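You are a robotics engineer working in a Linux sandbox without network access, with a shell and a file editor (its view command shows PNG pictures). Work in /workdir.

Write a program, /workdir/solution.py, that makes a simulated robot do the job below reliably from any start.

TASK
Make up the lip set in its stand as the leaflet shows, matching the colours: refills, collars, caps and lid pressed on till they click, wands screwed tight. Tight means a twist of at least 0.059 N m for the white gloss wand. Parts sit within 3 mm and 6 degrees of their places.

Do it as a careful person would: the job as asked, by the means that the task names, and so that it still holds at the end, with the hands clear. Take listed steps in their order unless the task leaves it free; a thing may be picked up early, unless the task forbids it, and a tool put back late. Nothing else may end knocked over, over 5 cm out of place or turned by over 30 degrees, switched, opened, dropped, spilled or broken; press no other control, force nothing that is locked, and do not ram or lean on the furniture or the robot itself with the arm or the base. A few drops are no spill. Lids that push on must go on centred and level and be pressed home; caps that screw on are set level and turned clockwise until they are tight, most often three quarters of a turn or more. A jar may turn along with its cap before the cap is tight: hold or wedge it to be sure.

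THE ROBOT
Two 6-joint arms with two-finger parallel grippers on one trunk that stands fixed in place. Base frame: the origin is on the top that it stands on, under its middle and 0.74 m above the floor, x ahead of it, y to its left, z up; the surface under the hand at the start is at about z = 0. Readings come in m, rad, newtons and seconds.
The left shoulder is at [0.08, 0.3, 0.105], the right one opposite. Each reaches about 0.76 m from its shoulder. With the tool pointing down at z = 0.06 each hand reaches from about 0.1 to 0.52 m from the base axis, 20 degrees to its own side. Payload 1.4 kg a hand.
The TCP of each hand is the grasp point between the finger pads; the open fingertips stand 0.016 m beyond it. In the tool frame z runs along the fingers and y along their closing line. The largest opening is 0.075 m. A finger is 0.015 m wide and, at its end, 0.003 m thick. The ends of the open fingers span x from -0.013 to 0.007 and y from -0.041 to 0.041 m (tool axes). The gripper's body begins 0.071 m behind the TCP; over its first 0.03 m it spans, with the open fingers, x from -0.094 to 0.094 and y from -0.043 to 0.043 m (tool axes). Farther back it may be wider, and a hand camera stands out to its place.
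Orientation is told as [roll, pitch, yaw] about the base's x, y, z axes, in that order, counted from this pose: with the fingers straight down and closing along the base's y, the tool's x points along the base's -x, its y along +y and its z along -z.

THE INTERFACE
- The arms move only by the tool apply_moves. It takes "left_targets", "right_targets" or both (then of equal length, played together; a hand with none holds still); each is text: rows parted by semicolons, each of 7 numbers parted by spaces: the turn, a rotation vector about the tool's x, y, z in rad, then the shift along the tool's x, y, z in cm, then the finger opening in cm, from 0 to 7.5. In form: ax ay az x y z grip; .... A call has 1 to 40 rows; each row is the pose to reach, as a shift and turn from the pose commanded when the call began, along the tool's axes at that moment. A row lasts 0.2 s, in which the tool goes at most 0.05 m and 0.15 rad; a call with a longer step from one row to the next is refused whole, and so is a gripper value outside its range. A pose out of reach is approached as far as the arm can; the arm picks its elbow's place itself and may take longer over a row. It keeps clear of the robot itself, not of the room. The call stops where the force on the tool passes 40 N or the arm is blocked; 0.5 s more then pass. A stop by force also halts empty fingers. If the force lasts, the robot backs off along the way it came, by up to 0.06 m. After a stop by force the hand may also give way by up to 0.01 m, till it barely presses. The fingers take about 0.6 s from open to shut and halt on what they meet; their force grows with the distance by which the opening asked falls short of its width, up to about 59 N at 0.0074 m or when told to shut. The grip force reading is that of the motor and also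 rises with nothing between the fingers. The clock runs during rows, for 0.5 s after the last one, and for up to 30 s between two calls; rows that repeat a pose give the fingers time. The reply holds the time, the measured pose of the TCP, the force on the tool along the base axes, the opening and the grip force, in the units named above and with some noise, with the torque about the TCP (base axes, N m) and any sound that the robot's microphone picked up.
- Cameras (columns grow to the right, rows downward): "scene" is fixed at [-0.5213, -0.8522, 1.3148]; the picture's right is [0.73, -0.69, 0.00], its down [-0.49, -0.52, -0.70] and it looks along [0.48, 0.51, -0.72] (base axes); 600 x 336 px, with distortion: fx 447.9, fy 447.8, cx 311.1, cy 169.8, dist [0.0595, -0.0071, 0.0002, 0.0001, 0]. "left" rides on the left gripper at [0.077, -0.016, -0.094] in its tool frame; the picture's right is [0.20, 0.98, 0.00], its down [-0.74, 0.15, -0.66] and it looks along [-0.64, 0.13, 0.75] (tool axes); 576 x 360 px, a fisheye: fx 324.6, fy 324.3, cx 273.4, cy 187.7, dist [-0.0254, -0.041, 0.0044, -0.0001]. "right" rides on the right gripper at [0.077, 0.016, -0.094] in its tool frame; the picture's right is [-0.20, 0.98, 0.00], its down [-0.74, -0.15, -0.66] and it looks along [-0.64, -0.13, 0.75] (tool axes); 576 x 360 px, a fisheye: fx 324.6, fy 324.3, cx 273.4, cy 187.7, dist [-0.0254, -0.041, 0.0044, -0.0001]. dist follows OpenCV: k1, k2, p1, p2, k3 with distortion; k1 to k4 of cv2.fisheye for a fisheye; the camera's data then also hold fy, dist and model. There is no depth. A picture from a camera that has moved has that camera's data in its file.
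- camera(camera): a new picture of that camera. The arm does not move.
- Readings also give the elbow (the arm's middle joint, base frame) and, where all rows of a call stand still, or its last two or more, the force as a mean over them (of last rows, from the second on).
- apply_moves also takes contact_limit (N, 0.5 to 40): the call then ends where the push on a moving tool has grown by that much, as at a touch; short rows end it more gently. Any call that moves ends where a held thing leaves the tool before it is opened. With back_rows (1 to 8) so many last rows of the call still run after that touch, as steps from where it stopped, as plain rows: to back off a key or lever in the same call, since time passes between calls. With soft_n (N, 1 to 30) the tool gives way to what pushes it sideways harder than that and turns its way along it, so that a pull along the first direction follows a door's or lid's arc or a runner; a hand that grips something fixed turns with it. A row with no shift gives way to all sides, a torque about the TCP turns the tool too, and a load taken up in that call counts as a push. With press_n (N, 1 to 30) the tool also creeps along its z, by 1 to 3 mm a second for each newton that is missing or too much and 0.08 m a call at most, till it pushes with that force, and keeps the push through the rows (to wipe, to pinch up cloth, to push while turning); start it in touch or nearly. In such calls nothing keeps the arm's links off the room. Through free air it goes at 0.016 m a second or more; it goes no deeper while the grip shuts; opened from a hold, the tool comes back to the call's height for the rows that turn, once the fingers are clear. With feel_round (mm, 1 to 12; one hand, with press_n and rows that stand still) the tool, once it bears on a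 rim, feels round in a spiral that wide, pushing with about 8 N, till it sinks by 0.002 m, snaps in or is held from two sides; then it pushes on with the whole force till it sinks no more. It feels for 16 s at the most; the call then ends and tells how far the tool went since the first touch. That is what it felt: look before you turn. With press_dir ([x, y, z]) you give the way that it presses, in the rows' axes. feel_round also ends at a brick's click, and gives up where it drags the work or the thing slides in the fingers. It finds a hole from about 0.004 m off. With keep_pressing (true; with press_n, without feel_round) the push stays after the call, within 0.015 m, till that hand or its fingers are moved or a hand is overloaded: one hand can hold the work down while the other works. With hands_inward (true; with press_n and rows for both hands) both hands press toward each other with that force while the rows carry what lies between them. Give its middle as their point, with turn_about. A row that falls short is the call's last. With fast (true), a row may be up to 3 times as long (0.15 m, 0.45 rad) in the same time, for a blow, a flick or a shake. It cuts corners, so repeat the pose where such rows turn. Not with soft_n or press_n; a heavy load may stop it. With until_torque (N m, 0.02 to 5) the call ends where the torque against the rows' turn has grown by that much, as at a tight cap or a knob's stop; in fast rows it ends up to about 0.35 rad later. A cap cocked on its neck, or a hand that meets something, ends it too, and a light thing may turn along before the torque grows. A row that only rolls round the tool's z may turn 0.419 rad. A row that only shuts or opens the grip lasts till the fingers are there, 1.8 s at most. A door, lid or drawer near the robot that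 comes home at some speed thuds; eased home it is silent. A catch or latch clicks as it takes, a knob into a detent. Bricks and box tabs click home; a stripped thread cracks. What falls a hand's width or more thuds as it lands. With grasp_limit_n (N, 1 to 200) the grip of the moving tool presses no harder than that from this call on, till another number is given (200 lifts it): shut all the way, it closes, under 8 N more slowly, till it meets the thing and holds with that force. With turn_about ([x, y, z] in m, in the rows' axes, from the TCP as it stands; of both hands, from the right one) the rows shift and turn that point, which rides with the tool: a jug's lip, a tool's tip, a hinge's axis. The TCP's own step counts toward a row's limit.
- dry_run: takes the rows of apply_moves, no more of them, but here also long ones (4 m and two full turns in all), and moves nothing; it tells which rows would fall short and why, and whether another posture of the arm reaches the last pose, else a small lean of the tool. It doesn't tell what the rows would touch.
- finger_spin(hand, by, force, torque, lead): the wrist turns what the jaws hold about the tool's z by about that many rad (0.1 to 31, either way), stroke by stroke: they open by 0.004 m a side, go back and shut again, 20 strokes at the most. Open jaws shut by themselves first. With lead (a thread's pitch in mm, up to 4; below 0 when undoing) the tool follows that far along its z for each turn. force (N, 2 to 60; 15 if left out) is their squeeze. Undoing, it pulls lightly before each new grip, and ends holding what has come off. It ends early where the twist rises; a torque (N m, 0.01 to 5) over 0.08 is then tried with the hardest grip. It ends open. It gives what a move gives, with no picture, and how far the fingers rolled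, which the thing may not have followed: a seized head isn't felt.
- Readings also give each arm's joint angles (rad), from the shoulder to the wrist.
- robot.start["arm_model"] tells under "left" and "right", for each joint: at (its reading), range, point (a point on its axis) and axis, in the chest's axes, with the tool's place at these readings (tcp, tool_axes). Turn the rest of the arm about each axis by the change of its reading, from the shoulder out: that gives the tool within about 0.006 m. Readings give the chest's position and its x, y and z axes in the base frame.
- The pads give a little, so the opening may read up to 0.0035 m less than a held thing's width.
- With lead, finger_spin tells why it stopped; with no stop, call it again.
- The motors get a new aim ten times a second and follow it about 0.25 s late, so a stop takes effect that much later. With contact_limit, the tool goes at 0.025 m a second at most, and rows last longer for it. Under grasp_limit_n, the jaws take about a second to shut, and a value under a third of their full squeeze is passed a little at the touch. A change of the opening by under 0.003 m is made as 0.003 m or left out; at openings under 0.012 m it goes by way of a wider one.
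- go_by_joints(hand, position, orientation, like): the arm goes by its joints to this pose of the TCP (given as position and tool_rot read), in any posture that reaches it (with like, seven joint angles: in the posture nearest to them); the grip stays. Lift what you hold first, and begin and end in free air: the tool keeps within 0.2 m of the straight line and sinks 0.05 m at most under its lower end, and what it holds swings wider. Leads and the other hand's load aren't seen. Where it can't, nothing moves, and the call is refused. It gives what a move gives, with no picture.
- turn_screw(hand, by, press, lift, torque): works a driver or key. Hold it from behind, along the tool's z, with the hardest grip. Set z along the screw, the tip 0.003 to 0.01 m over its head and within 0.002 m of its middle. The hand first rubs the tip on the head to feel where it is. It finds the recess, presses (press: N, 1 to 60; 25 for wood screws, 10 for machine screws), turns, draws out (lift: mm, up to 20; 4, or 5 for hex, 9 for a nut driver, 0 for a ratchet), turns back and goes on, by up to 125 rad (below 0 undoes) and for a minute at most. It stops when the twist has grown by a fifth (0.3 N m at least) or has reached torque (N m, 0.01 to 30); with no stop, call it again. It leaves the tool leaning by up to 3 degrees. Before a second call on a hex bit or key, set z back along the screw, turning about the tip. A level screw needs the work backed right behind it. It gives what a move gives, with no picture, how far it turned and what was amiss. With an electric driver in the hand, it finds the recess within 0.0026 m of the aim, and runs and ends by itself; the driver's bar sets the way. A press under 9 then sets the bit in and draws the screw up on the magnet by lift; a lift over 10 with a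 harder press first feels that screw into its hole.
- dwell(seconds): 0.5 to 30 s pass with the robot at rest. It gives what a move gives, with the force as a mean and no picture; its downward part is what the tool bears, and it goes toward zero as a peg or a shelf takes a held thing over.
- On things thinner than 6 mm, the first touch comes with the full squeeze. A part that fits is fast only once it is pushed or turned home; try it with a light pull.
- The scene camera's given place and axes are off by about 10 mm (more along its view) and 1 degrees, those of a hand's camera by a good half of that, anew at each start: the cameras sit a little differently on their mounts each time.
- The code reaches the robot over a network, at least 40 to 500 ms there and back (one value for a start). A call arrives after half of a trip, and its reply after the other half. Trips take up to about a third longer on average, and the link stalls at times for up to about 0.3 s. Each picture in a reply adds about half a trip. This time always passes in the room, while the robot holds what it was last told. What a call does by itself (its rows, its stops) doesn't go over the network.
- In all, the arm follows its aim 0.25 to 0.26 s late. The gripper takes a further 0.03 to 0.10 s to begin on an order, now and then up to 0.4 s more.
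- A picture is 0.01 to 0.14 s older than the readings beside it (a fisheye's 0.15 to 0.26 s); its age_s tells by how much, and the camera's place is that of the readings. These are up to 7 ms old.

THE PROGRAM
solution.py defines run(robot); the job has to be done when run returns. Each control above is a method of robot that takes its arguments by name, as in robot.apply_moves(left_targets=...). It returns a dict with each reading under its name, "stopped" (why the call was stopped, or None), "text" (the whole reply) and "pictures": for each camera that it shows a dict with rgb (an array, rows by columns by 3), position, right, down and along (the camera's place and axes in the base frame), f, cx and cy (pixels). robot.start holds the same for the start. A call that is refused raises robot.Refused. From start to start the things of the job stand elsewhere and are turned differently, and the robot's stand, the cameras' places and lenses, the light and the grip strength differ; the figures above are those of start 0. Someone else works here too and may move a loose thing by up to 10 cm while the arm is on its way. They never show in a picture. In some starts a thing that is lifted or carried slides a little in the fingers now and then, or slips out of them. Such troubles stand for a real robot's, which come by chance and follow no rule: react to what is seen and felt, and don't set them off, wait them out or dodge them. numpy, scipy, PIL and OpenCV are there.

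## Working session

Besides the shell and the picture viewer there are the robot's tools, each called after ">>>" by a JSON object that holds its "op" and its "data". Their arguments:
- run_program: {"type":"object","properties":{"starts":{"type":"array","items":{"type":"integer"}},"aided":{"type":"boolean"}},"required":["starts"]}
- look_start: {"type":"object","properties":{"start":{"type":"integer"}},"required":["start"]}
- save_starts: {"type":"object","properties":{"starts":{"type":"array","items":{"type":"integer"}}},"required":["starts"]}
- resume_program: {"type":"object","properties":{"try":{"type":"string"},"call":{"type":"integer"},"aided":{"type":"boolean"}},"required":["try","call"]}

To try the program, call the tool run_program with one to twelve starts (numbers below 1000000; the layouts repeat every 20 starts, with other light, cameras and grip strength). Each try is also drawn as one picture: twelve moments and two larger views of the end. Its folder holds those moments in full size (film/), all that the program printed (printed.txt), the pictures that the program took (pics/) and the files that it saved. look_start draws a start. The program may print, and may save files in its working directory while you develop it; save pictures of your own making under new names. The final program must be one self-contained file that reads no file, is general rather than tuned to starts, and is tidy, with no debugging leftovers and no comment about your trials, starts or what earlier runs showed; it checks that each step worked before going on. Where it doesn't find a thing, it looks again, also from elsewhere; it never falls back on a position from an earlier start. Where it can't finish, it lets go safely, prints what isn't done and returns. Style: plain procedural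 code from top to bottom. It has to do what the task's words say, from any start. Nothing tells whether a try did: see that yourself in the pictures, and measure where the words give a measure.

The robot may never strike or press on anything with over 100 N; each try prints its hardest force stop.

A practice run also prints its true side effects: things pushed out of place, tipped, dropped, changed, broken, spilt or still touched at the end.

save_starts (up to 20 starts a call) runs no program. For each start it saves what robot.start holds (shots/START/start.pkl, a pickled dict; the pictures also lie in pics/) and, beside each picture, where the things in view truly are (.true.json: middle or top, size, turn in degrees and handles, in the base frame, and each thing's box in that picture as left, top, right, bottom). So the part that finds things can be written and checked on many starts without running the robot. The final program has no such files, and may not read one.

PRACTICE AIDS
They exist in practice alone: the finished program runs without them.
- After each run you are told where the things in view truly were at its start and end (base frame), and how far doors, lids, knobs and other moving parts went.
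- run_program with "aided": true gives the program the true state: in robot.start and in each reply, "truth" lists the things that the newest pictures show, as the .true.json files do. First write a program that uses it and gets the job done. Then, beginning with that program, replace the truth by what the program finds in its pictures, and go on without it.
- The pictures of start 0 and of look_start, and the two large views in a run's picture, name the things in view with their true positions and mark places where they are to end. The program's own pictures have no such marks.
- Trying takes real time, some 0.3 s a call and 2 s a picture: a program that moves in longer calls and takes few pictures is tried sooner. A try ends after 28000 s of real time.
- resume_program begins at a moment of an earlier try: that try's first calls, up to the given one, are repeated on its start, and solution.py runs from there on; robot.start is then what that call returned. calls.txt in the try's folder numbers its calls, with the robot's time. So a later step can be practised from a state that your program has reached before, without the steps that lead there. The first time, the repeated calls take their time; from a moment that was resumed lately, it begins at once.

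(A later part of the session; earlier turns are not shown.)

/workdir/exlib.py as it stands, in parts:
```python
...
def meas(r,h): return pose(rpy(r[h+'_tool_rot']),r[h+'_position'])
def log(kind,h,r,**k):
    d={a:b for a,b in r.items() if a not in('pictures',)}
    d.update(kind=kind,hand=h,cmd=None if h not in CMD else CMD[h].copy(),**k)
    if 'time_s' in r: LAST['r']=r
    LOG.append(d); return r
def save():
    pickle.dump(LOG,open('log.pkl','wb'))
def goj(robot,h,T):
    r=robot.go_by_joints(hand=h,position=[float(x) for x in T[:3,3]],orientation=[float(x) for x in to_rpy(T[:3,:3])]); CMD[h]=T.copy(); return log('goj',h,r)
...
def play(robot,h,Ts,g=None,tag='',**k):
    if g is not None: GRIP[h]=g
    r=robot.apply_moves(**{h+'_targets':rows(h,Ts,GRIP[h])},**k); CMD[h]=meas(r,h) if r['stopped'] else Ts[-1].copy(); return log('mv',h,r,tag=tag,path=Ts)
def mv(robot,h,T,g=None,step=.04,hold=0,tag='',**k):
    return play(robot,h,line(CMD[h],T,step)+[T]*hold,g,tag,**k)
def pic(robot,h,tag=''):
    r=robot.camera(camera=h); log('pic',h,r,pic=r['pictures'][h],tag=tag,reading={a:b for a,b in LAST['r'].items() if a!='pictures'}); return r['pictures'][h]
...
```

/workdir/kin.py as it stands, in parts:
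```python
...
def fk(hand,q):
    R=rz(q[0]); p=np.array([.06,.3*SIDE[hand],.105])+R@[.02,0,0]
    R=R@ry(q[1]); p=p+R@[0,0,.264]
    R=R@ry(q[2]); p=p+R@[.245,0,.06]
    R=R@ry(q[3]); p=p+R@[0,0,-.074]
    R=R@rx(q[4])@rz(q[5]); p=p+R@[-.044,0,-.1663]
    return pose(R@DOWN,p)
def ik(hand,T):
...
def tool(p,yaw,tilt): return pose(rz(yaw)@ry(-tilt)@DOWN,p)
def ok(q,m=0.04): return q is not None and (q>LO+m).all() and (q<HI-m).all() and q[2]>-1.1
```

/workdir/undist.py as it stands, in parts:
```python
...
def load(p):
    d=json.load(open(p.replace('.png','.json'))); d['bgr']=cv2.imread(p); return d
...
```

```bash
cd /workdir && ls v runs runs/* pics; cat an3.py; cat e3.py; cat sheet.py; cat runs/006_start0/printed.txt | tail -30
```

```text
pics:

runs:
002_start4
003_start0
004_start0
005_start0
006_start0
007_start0

runs/002_start4:
pics

runs/003_start0:
calls.txt
film
film.png
pics
printed.txt
solution.py

runs/004_start0:
calls.txt
film
film.png
log.pkl
pics
printed.txt
solution.py

runs/005_start0:
calls.txt
film
film.png
log.pkl
pics
printed.txt
solution.py

runs/006_start0:
calls.txt
film
film.png
log.pkl
pics
printed.txt
solution.py

runs/007_start0:
pics

v:
003_left.png
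005_left.png
009_left.png
015_left.png
a.png
b.png
c.png
left.png
right.png
sc0.png
sc12.png
sc18.png
sc6.png
from standba import *
G=np.array([[0,0,220,110]]+[[x,28,19.2,19.2] for x in(-82,-30,22)]+[[x,-28,23.2,23.2] for x in(-82,-30,22)]+[[80,0,39.2,39.2]]+[[x,12.5,18,6] for x in(-82,-30,22)]+[[x,-45.5,18,6] for x in(-82,-30,22)],float)
P,T,I=pts(G)
def fit(p,X,g,C,sched=(4,3,2,1.5)):
    for R in sched:
        Ti=inv(C); Pc=tf(Ti,P); uv,n=normals(p,Pc,T@Ti[:3,:3].T); d,w=search(p,uv,n,R); w=np.clip(w/15,0,1)*inside(p,uv)*unfingered(X,g,Pc)
        J=np.stack([((project(p,tf(inv(C@ex(e*1e-5)),P))-uv)*n).sum(1)/1e-5 for e in np.eye(6)],1); x=np.zeros(6)
        for it in range(4):
            W=w**2/(1+((J@x-d)/(R*.25))**2); x=np.linalg.solve(J.T@(J*W[:,None])+np.eye(6)*100,J.T@(W*d))
        C=C@ex(x)
    return C
if __name__=='__main__':
    S0=pose(rz(np.radians(-30)),[.313,-.052,0]); PP=pics('006_start0'); h='right'; X=Xof(h,CF[1]); C=None
    np.set_printoptions(precision=1)
    for e in PP[20:]:
        Tm=meas(e['reading'],h); p=e['pic']
        if C is None:
            C=inv(S0)@Tm@X; C=coarse(p,C,P,T,unfingered(X,.075,tf(inv(C),P),.003)&inside(p,project(p,tf(inv(C),P)),15)); first=None
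        else: C=D@Tm@X
        C=fit(p,X,.075,C,(6,4,3,2,1.5)); D=C@inv(X)@inv(Tm); Tt=S0@C@inv(X)
        qc=ik(h,e['cmd']); qm=ik(h,Tm); qt=ik(h,Tt)
        if first is None: first=(qc,Tt[:3,3]-Tm[:3,3],qt-qm)
        j=int(e['tag'][1]) if e['tag'][0]=='j' else 0
        print(e['tag'],'cmd %6.1f read %6.1f true %6.1f'%tuple(1e3*(x-first[0])[j] for x in(qc,qm,qt-first[2])),'dq',(qt-qm-first[2])*1e3,'dp',(Tt[:3,3]-Tm[:3,3]-first[1])*1e3)
BAND=np.array([.007,.024,.017,.019,.014,.022])
def run(robot):
  try:
    def go(h,p,yaw,tilt,tag=''):
        for t in range(int(tilt),60):
            T=tool(p,np.radians(yaw),np.radians(t))
            if ok(ik(h,T),.06): break
        if h not in CMD: goj(robot,h,T)
        mv(robot,h,T,hold=4); pic(robot,h,tag)
    h='left'
    for p,yaw,t in [([.3,.2,.14],0,0),([.3,.15,.12],-30,0),([.25,.2,.1],0,15),([.22,.2,.075],0,25),([.24,.29,.075],0,25),([.26,.29,.10],0,0),([.32,.29,.095],0,0),([.33,.2,.095],0,0),([.33,.2,.095],0,30),([.33,.29,.095],0,30),([.36,.24,.095],-60,0),([.3,.24,.095],-90,20),([.3,.24,.095],0,0),([.3,.26,.095],80,20),([.36,.26,.095],60,0),([.4,.26,.095],0,0),([.4,.2,.095],0,0),([.3,.3,.14],0,0)]:
        go(h,p,yaw,t,'trayL')
    h='right'
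    go(h,[.3,-.25,.15],30,0,'trayR')
    go(h,[.3,-.08,.15],45,0,'stand')
    go(h,[.31,-.05,.09],45,0,'stand')
    qa=ik(h,CMD[h])
    for j in range(6):
        for d in [1,2,3,4,3,2,1,0,-1,-2,0]:
            q=qa.copy(); q[j]+=d*BAND[j]*(-1 if j in(1,2,3) else 1)*(1.2 if j==0 else .8)
            mv(robot,h,fk(h,q),tag='j%d'%j,hold=1); pic(robot,h,'j%d'%j)
    rng=np.random.default_rng(0)
    for k in range(12):
        q=ik(h,shift(fk(h,qa),[rng.uniform(-.003,.003),rng.uniform(-.003,.003),rng.uniform(0,.004)]))
        amp=np.repeat(np.linspace(1.7,.6,12)*(-1)**np.arange(12),1 if k<6 else 2)
        play(robot,h,[fk(h,q+a*BAND) for a in amp]+[fk(h,q)],tag='dither'); pic(robot,h,'dither')
  finally: save()
import sys,pickle,cv2,numpy as np
def sheet(ims,path,cols=4,scale=0.75):
    ims=[cv2.resize(i,None,fx=scale,fy=scale,interpolation=cv2.INTER_AREA if scale<1 else cv2.INTER_CUBIC) for i in ims]
    while len(ims)%cols: ims.append(np.zeros_like(ims[0]))
    cv2.imwrite(path,np.vstack([np.hstack(ims[i:i+cols]) for i in range(0,len(ims),cols)]))
def lab(rgb,t,flip=True):
    im=np.ascontiguousarray(rgb[::-1,::-1,::-1] if flip else rgb[...,::-1]); cv2.putText(im,str(t),(5,22),0,.7,(0,255,255),2); return im
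Traceback (most recent call last):
  File "solution.py", line 91, in run
    play(robot,h,[fk(h,q+a*BAND) for a in amp]+[fk(h,q)],tag='dither'); pic(robot,h,'dither')
    ~~~~^^^^^^^^^^^^^^^^^^^^^^^^^^^^^^^^^^^^^^^^^^^^^^^^^^^^^^^^^^^^^^
  File "solution.py", line 60, in play
    r=robot.apply_moves(**{h+'_targets':rows(h,Ts,GRIP[h])},**k); CMD[h]=meas(r,h) if r['stopped'] else Ts[-1].copy(); return log('mv',h,r,tag=tag,path=Ts)
Refused: row 2 steps farther than a row can; nothing moved
```

View /workdir/runs/007_start0/pics/000_scene.png

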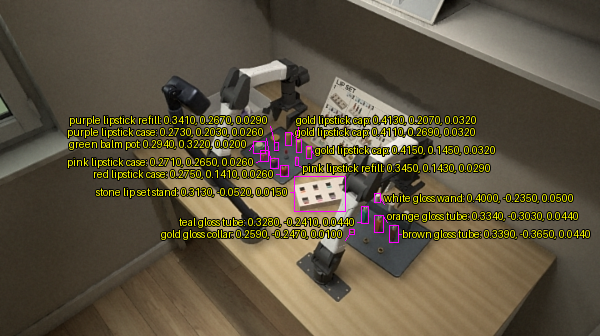

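View /workdir/v/left.png

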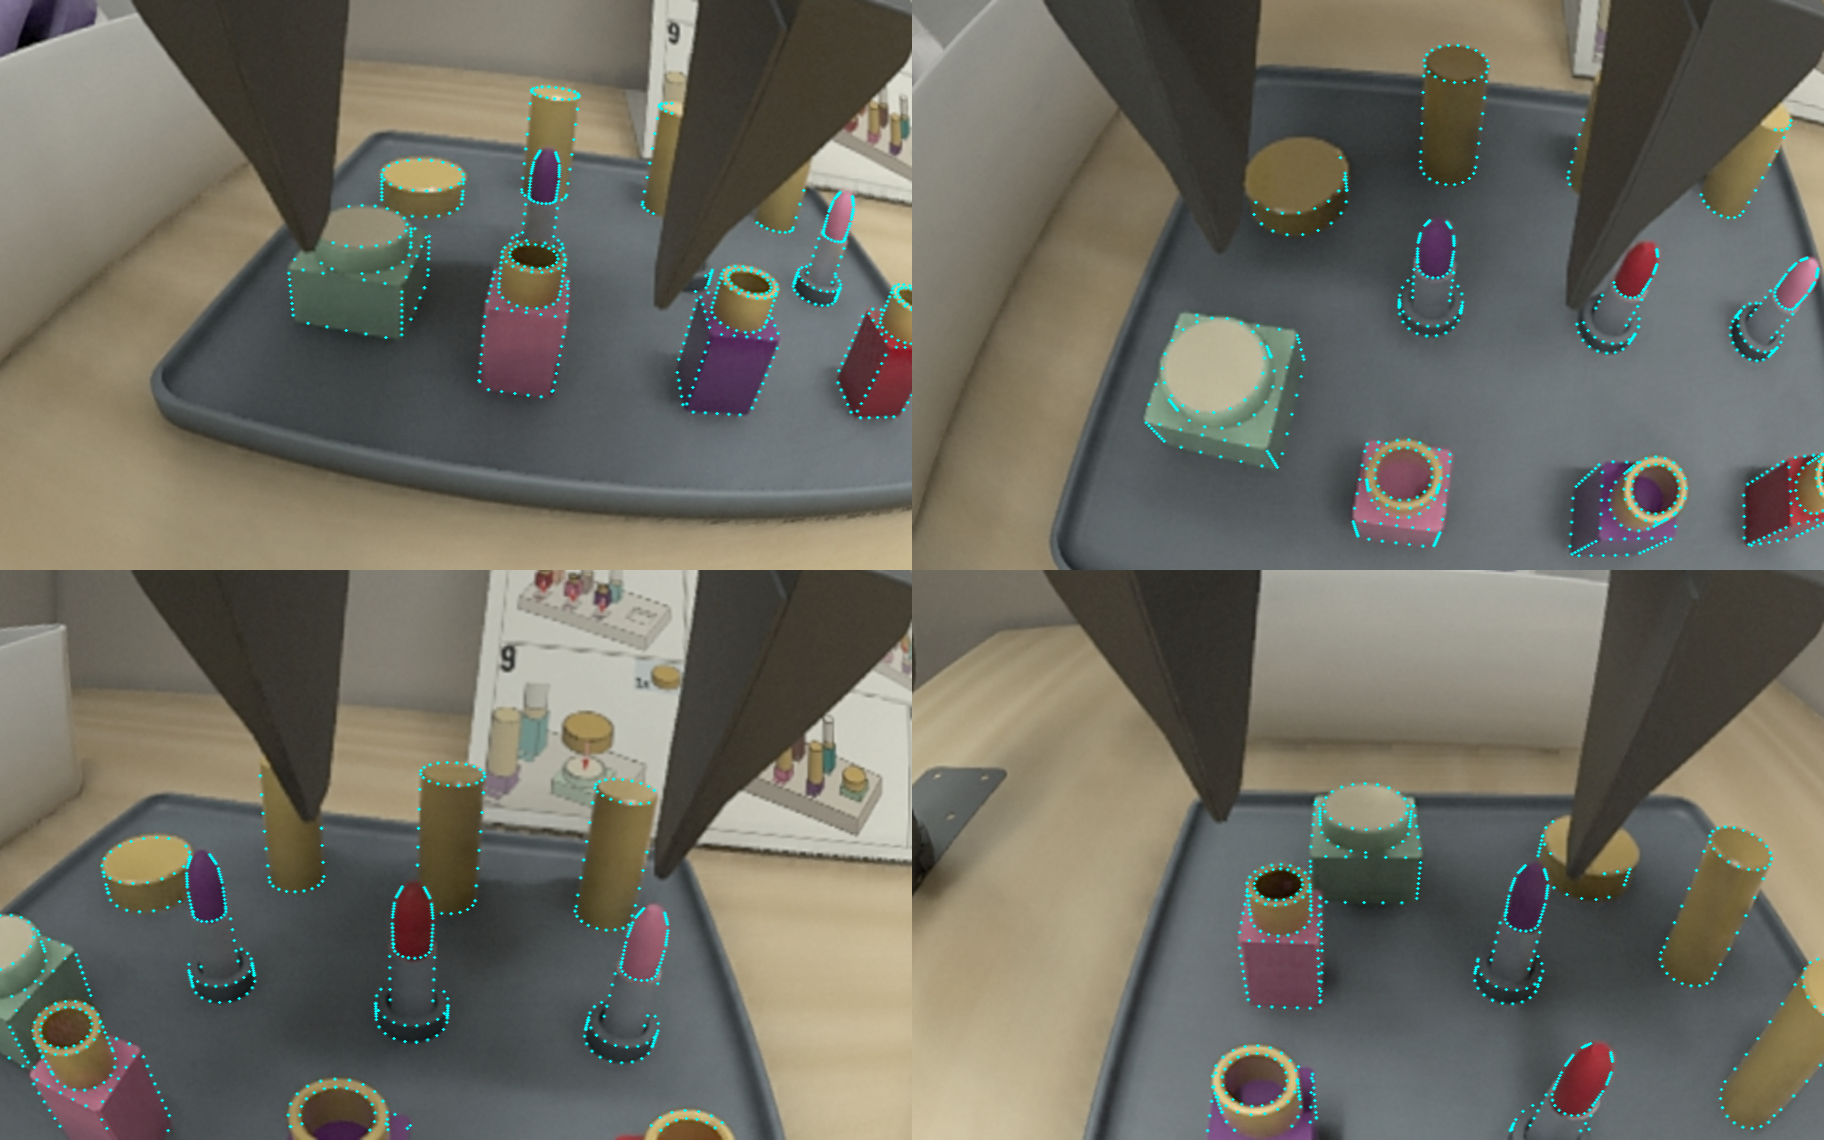

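View /workdir/v/right.png

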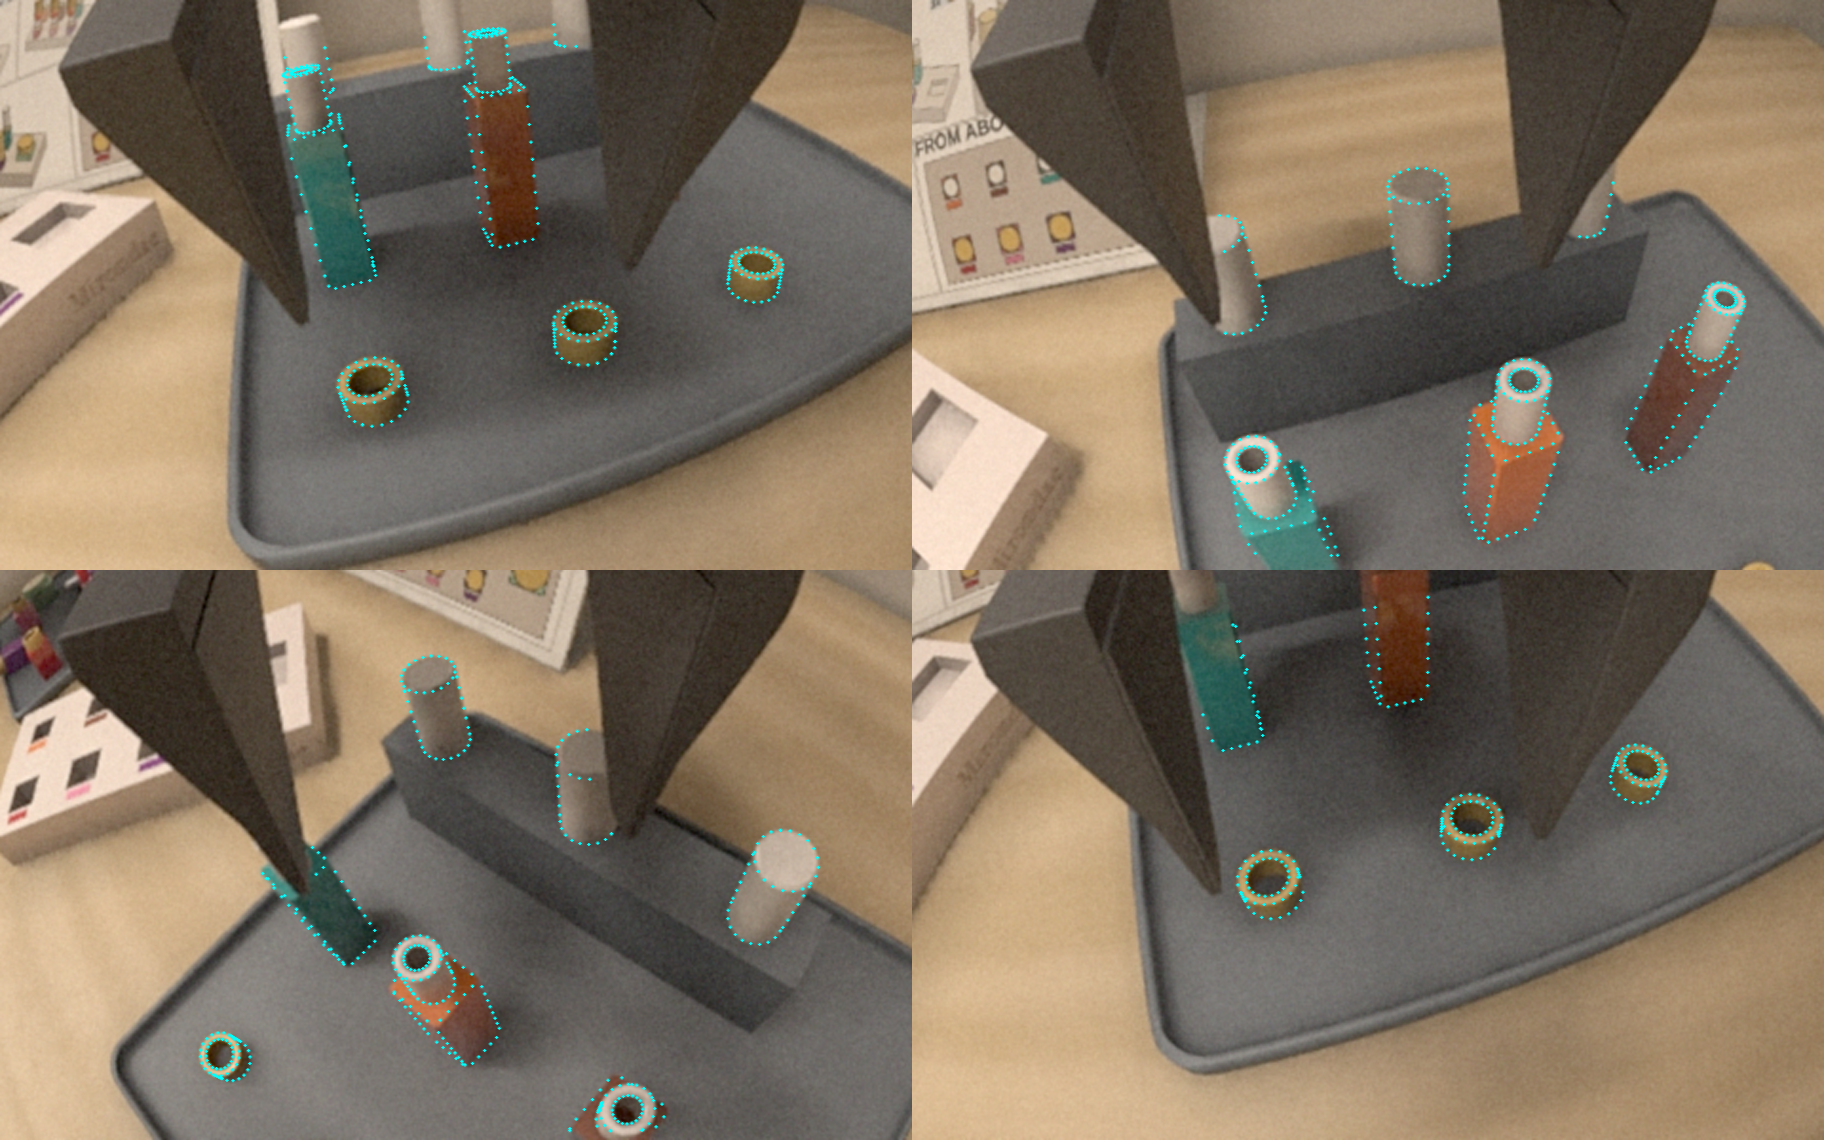

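```bash
cd /workdir && cat > lay.py <<'E'
import json,glob,numpy as np
def layout(s):
    d={}
    for f in sorted(glob.glob(f'shots/{s}/pics/*.true.json')):
        for t in json.load(open(f))['things']:
            L=d.setdefault(t['name'],[])
            if not any(np.allclose(t['centre'],u['centre'],atol=.002) for u in L): L.append(t)
    return d
if __name__=='__main__':
    names=set()
    for s in range(20):
        d=layout(s); names|=set(d)
        print(s,' | '.join(f"{n.replace('lipstick ','').replace('gloss ','').replace('stone lip set ','')} "+' '.join('(%d,%d)'%(t['centre'][0]*1e3,t['centre'][1]*1e3) for t in L)+(' y%d'%L[0]['yaw'] if 'stand' in n or 'pot' in n or 'teal' in n else '') for n,L in d.items()))
    print(names)
E
python lay.py
```

```text
0 stand (313,-52) y-30 | red case (275,141) | pink case (271,265) | purple case (273,203) | orange tube (334,-303) | brown tube (339,-365) | teal tube (328,-241) y95 | green balm pot (294,322) y92 | red refill (343,205) | gold cap (411,269) (413,207) (415,145) | pink refill (345,143) | purple refill (341,267) | gold collar (259,-247) | white wand (400,-235)
1 stand (387,-110) y86 | red case (308,82) | pink case (308,206) | purple case (308,144) | orange tube (385,-359) | brown tube (383,-421) | teal tube (386,-297) y88 | green balm pot (333,263) y90 | red refill (378,144) | gold cap (448,206) (448,144) (448,82) | pink refill (378,82) | purple refill (378,206) | gold collar (316,-295) | white wand (458,-299)
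2 stand (358,-17) y-9 | red case (316,196) | pink case (312,320) | purple case (314,258) | orange tube (394,-246) | brown tube (391,-307) | teal tube (397,-184) y87 | green balm pot (335,377) y92 | red refill (384,260) | gold cap (452,324) (454,262) (456,200) | pink refill (386,198) | purple refill (382,322) | gold collar (327,-180) | white wand (469,-187)
3 stand (309,24) y-10 | red case (264,196) | pink case (258,320) | purple case (261,258) | orange tube (338,-267) | brown tube (330,-329) | teal tube (346,-206) y83 | green balm pot (281,378) y93 | red refill (331,261) | gold cap (398,326) (401,264) (404,202) | pink refill (334,199) | purple refill (328,323) | gold collar (277,-197) | white wand (417,-215)
4 stand (329,-142) y-94 | red case (310,50) | pink case (318,173) | purple case (314,112) | orange tube (380,-404) | brown tube (381,-466) | teal tube (379,-342) y91 | green balm pot (346,229) y86 | red refill (384,107) | gold cap (458,165) (454,103) (450,41) | pink refill (380,45) | purple refill (388,169) | gold collar (309,-343) | white wand (451,-341)
5 stand (350,-134) y163 | red case (322,29) | pink case (323,153) | purple case (322,91) | orange tube (385,-399) | brown tube (390,-461) | teal tube (380,-337) y95 | green balm pot (348,210) y90 | red refill (392,90) | gold cap (463,152) (462,90) (462,28) | pink refill (392,28) | purple refill (393,152) | gold collar (310,-343) | white wand (452,-331)
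6 stand (374,-141) y-3 | red case (326,86) | pink case (322,210) | purple case (324,148) | orange tube (384,-365) | brown tube (381,-427) | teal tube (387,-303) y87 | green balm pot (345,268) y92 | red refill (394,151) | gold cap (462,215) (464,153) (466,91) | pink refill (396,89) | purple refill (392,213) | gold collar (317,-299) | white wand (459,-307)
7 stand (371,-156) y158 | red case (326,22) | pink case (316,145) | purple case (321,83) | orange tube (390,-425) | brown tube (383,-487) | teal tube (397,-364) y83 | green balm pot (337,204) y94 | red refill (391,89) | gold cap (456,156) (461,94) (466,32) | pink refill (396,27) | purple refill (386,151) | gold collar (328,-356) | white wand (469,-372)
8 stand (290,-140) y178 | red case (221,76) | pink case (225,200) | purple case (223,138) | orange tube (297,-370) | brown tube (297,-432) | teal tube (297,-308) y90 | green balm pot (252,256) y88 | red refill (293,136) | gold cap (365,195) (363,133) (361,71) | pink refill (291,74) | purple refill (295,198) | gold collar (227,-308) | white wand (369,-309)
9 stand (355,-102) y7 | red case (313,82) | pink case (316,206) | purple case (315,144) | orange tube (393,-339) | brown tube (396,-401) | teal tube (391,-277) y92 | green balm pot (343,262) y88 | red refill (385,142) | gold cap (456,202) (455,140) (453,78) | pink refill (383,80) | purple refill (386,204) | gold collar (321,-280) | white wand (463,-274)
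10 stand (247,23) y-173 | red case (208,173) | pink case (209,297) | purple case (209,235) | orange tube (286,-250) | brown tube (279,-312) | teal tube (292,-189) y84 | green balm pot (235,354) y89 | red refill (279,234) | gold cap (349,296) (349,234) (348,172) | pink refill (278,172) | purple refill (279,296) | white wand (364,-196) | gold collar (216,-243)
11 stand (291,20) y178 | red case (258,182) | pink case (259,306) | purple case (259,244) | orange tube (341,-240) | brown tube (337,-302) | teal tube (345,-178) y86 | green balm pot (285,363) y89 | red refill (329,243) | gold cap (399,304) (399,242) (398,180) | pink refill (328,181) | purple refill (329,305) | gold collar (275,-174) | white wand (417,-183)
12 stand (337,-39) y148 | red case (308,132) | pink case (308,256) | purple case (308,194) | orange tube (386,-318) | brown tube (378,-379) | teal tube (393,-256) y83 | green balm pot (333,313) y90 | red refill (378,194) | gold cap (448,256) (448,194) (448,132) | pink refill (378,132) | purple refill (378,256) | gold collar (324,-247) | white wand (465,-265)
13 stand (230,34) y161 | red case (215,224) | pink case (222,347) | purple case (218,286) | orange tube (291,-203) | brown tube (293,-265) | teal tube (289,-141) y92 | green balm pot (250,403) y87 | red refill (288,282) | gold cap (361,340) (358,278) (354,216) | pink refill (284,220) | purple refill (291,343) | gold collar (219,-143) | white wand (361,-138)
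14 stand (265,-178) y11 | red case (272,21) | pink case (270,145) | purple case (271,83) | orange tube (336,-396) | brown tube (337,-458) | teal tube (334,-334) y91 | green balm pot (295,202) y91 | red refill (341,84) | gold cap (410,146) (411,84) (412,22) | pink refill (342,22) | purple refill (340,145) | gold collar (264,-336) | white wand (406,-333)
15 stand (436,-42) y-102 | red case (309,150) | pink case (313,274) | purple case (311,212) | orange tube (397,-305) | brown tube (400,-367) | teal tube (394,-243) y93 | green balm pot (340,330) y88 | red refill (381,209) | gold cap (453,269) (451,207) (449,145) | pink refill (379,147) | purple refill (383,271) | gold collar (324,-246) | white wand (466,-239)
16 stand (316,56) y-81 | red case (272,237) | pink case (264,360) | purple case (268,299) | orange tube (337,-192) | brown tube (339,-254) | teal tube (334,-130) y92 | green balm pot (285,419) y94 | red refill (338,303) | gold cap (404,370) (408,308) (412,246) | pink refill (342,241) | purple refill (334,365) | gold collar (264,-133) | white wand (406,-127)
17 stand (344,-54) y45 | red case (265,125) | pink case (261,249) | purple case (263,187) | orange tube (334,-302) | brown tube (337,-364) | teal tube (331,-240) y93 | green balm pot (284,307) y92 | red refill (333,189) | gold cap (400,254) (403,192) (405,130) | pink refill (335,127) | purple refill (330,251) | gold collar (262,-243) | white wand (403,-237)
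18 stand (313,-7) y76 | red case (321,173) | pink case (316,297) | purple case (319,235) | orange tube (380,-251) | brown tube (378,-313) | teal tube (383,-189) y88 | green balm pot (338,355) y93 | red refill (388,238) | gold cap (456,303) (458,241) (461,179) | pink refill (391,176) | purple refill (386,300) | gold collar (313,-187) | white wand (455,-192)
19 stand (289,-50) y-56 | red case (258,132) | pink case (258,256) | purple case (258,194) | orange tube (328,-294) | brown tube (328,-356) | teal tube (328,-232) y90 | green balm pot (283,313) y90 | red refill (328,194) | gold cap (398,256) (398,194) (398,132) | pink refill (328,132) | purple refill (328,256) | gold collar (258,-232) | white wand (400,-232)
{'red lipstick case', 'brown gloss tube', 'red lipstick refill', 'purple lipstick refill', 'teal gloss tube', 'stone lip set stand', 'green balm pot', 'pink lipstick refill', 'gold gloss collar', 'purple lipstick case', 'pink lipstick case', 'gold lipstick cap', 'orange gloss tube', 'white gloss wand'}
```

```bash
cd /workdir && cat runs/006_start0/calls.txt | head -20; python - <<'E'
import pickle
L=pickle.load(open('runs/006_start0/log.pkl','rb'))
print(L[0]['text']); print(L[1]['text']); print(L[2]['text']); print({k:v for k,v in L[2]['pic'].items() if k!='rgb'})
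d=pickle.load(open('shots/0/start.pkl','rb')); print(d.keys()); print(d['arm_model'])
E
```

```text
1 1.1 s go_by_joints
2 2.9 s apply_moves
3 3.1 s camera
4 5.8 s apply_moves
5 6.0 s camera
6 8.8 s apply_moves
7 9.0 s camera
8 11.2 s apply_moves
9 11.4 s camera
10 12.9 s apply_moves
11 13.2 s camera
12 15.7 s apply_moves
13 16.0 s camera
14 18.1 s apply_moves
15 18.3 s camera
16 20.6 s apply_moves
17 20.9 s camera
18 23.6 s apply_moves
19 23.8 s camera
20 26.2 s apply_moves
time_s: 1.1
left_position: [0.3045, 0.1978, 0.1446]
left_tool_rot: [-0.014, -0.024, -0.045]
left_ft_force: [2.2, -0.9, 2.2]
left_moment: [-0.06, -0.05, -0.09]
left_finger_gap: 0.0749
left_grip_force: 0.0
left_joint angles: [0.342, 0.108, 0.0, 1.63, 1.377, 1.564, 0.297]
left_elbow: [0.1059, 0.2839, 0.3679]
right_position: [0.3981, -0.2931, 0.1212]
right_tool_rot: [0.014, 0.021, -0.005]
right_ft_force: [-0.5, 0.6, 0.0]
right_moment: [0.0, 0.04, 0.02]
right_finger_gap: 0.0749
right_grip_force: 0.0
right_joint angles: [0.012, 0.454, 0.0, 1.286, 1.422, 1.557, 0.017]
right_elbow: [0.196, -0.2981, 0.3418]
chest position: [0.0001, -0.0001, 0.1049]
chest axes: [[1.0, 0.0, 0.0], [0.0, 1.0, 0.0], [0.0, 0.0, 1.0]]
time_s: 2.9
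left_position: [0.3026, 0.1971, 0.1431]
left_tool_rot: [-0.012, -0.016, -0.014]
left_ft_force: [2.7, -1.7, 1.4]
left_mean force: [2.37, -0.98, 2.19]
left_moment: [-0.04, 0.01, -0.07]
left_finger_gap: 0.0749
left_grip_force: 0.0
left_joint angles: [0.344, 0.108, 0.0, 1.637, 1.377, 1.564, 0.328]
left_elbow: [0.1059, 0.2839, 0.3679]
right_position: [0.3981, -0.2931, 0.1212]
right_tool_rot: [0.014, 0.021, -0.005]
right_ft_force: [0.0, 1.2, 0.0]
right_mean force: [-0.05, 0.13, 0.02]
right_moment: [-0.01, 0.03, -0.02]
right_finger_gap: 0.0749
right_grip_force: 0.0
right_joint angles: [0.012, 0.454, 0.0, 1.286, 1.422, 1.557, 0.017]
right_elbow: [0.196, -0.2981, 0.3418]
left joints allow a turn about the tool's z of: [2.443, -1.745]
chest position: [0.0001, -0.0001, 0.1049]
chest axes: [[1.0, 0.0, 0.0], [0.0, 1.0, 0.0], [0.0, 0.0, 1.0]]
taken
{'position': array([0.2238, 0.1833, 0.2341]), 'right': array([-0.1876,  0.9821, -0.016 ]), 'down': array([0.7303, 0.1503, 0.6663]), 'along': array([ 0.6568,  0.1133, -0.7455]), 'f': 324.6, 'cx': 273.4, 'cy': 187.7, 'fy': 324.3, 'dist': array([-0.0254, -0.041 ,  0.0044, -0.0001]), 'model': 'fisheye', 'age_s': 0.227}
dict_keys(['stopped', 'text', 'time_s', 'left_position', 'left_tool_rot', 'left_ft_force', 'left_moment', 'left_finger_gap', 'left_grip_force', 'left_joint angles', 'left_elbow', 'right_position', 'right_tool_rot', 'right_ft_force', 'right_moment', 'right_finger_gap', 'right_grip_force', 'right_joint angles', 'right_elbow', 'chest position', 'chest axes', 'pictures', 'arm_model'])
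{'left': {'at': [0.00977, 0.43755, 0.0, 1.33884, 1.37061, 1.55945, 0.01902], 'range': [[-2.58309, 3.01942], [-1.53589, 2.05949], [0.0, 0.0], [0.03491, 3.05433], [-1.53589, 1.53589], [0.03491, 3.10669], [-2.05949, 2.05949]], 'point': [[0.06, 0.3, -0.0409], [0.08, 0.2998, 0.0], [0.08, 0.2998, 0.0], [0.1919, 0.2987, 0.2392], [0.444, 0.2962, 0.2479], [0.483, 0.2959, 0.1736], [0.4433, 0.2959, 0.1386]], 'axis': [[0.0, 0.0, -1.0], [0.0098, 1.0, 0.0], [0.0, 0.0, 0.0], [0.0098, 1.0, 0.0], [0.0098, 1.0, 0.0], [0.9999, -0.0098, -0.0055], [0.0057, 0.0113, 0.9999]], 'slides': [False, False, False, False, False, False, False], 'tcp': [0.3986, 0.294, 0.0078], 'tool_axes': [[-0.9999, -0.0093, 0.0058], [-0.0094, 0.9999, -0.0112], [-0.0057, -0.0113, -0.9999]]}, 'right': {'at': [0.01169, 0.45291, 0.0, 1.28683, 1.42314, 1.55753, 0.01763], 'range': [[-2.58309, 3.01942], [-1.53589, 2.05949], [0.0, 0.0], [0.03491, 3.05433], [-1.53589, 1.53589], [0.03491, 3.10669], [-2.05949, 2.05949]], 'point': [[0.06, -0.3, -0.0409], [0.08, -0.2997, 0.0], [0.08, -0.2997, 0.0], [0.1955, -0.2984, 0.2374], [0.4471, -0.2955, 0.2554], [0.485, -0.2951, 0.1806], [0.4448, -0.2951, 0.1461]], 'axis': [[0.0, 0.0, 1.0], [-0.0116, 0.9999, 0.0], [0.0, 0.0, 0.0], [-0.0116, 0.9999, 0.0], [-0.0116, 0.9999, 0.0], [-0.9997, -0.0116, 0.0213], [-0.0214, 0.013, -0.9997]], 'slides': [False, False, False, False, False, False, False], 'tcp': [0.398, -0.2931, 0.0161], 'tool_axes': [[-0.9998, 0.0061, 0.0215], [0.0064, 0.9999, 0.0129], [-0.0214, 0.013, -0.9997]]}}
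```

```bash
cd /workdir && cat > e4.py <<'E'
import time
BP=np.array([.0075,.018,.010,.015,.016,.02]); BM=np.array([.006,.027,.018,.016,.016,.02])
def run(robot):
  try:
    t0=time.time()
    h='right'
    goj(robot,h,tool([.3,-.16,.17],np.radians(70),np.radians(45)))
    goj(robot,'left',tool([.33,.1,.12],0,0))
    mv(robot,h,CMD[h],hold=2)
    for yaw,tilt,g in [(0,0,7.5),(0,0,2.0),(-45,0,2),(-100,0,2.0),(-100,0,7.5),(50,0,2.0),(70,0,7.5),(70,0,2.0)]:
        T=tool([.30,.08,.10],np.radians(yaw),np.radians(tilt))
        if not ok(ik('left',T)): print('no',yaw); continue
        mv(robot,'left',T,g,hold=5); pic(robot,h,'grip')
    mv(robot,'left',tool([.33,.25,.12],0,0),7.5)
    print('t',time.time()-t0)
    mv(robot,h,tool([.33,-.1,.13],np.radians(40),np.radians(10)),hold=3)
    qc=ik(h,CMD[h]); q=lambda: ik(h,meas(LAST['r'],h))
    for j in range(5):
        for s in (1,-1):
            qc[j]=q()[j]+(BP[j] if s>0 else -BM[j])-s*.004; a=q()[j]; out=[]
            for k in range(14):
                play(robot,h,[fk(h,qc)],tag='inc%d'%j); out.append('%.1f:%.1f'%(1e3*(qc[j]-a),1e3*(q()[j]-a))); qc[j]+=s*.001
            qc[j]-=s*.001
            log('dwell',h,robot.dwell(seconds=3)); out.append('dw %.1f'%(1e3*(q()[j]-a)))
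            print(j,s,' '.join(out))
        qc[j]=q()[j]
    print('t',time.time()-t0,LAST['r']['time_s'])
  finally: save()
E
cat kin.py exlib.py e4.py > solution.py
```

```text
(no output)
```

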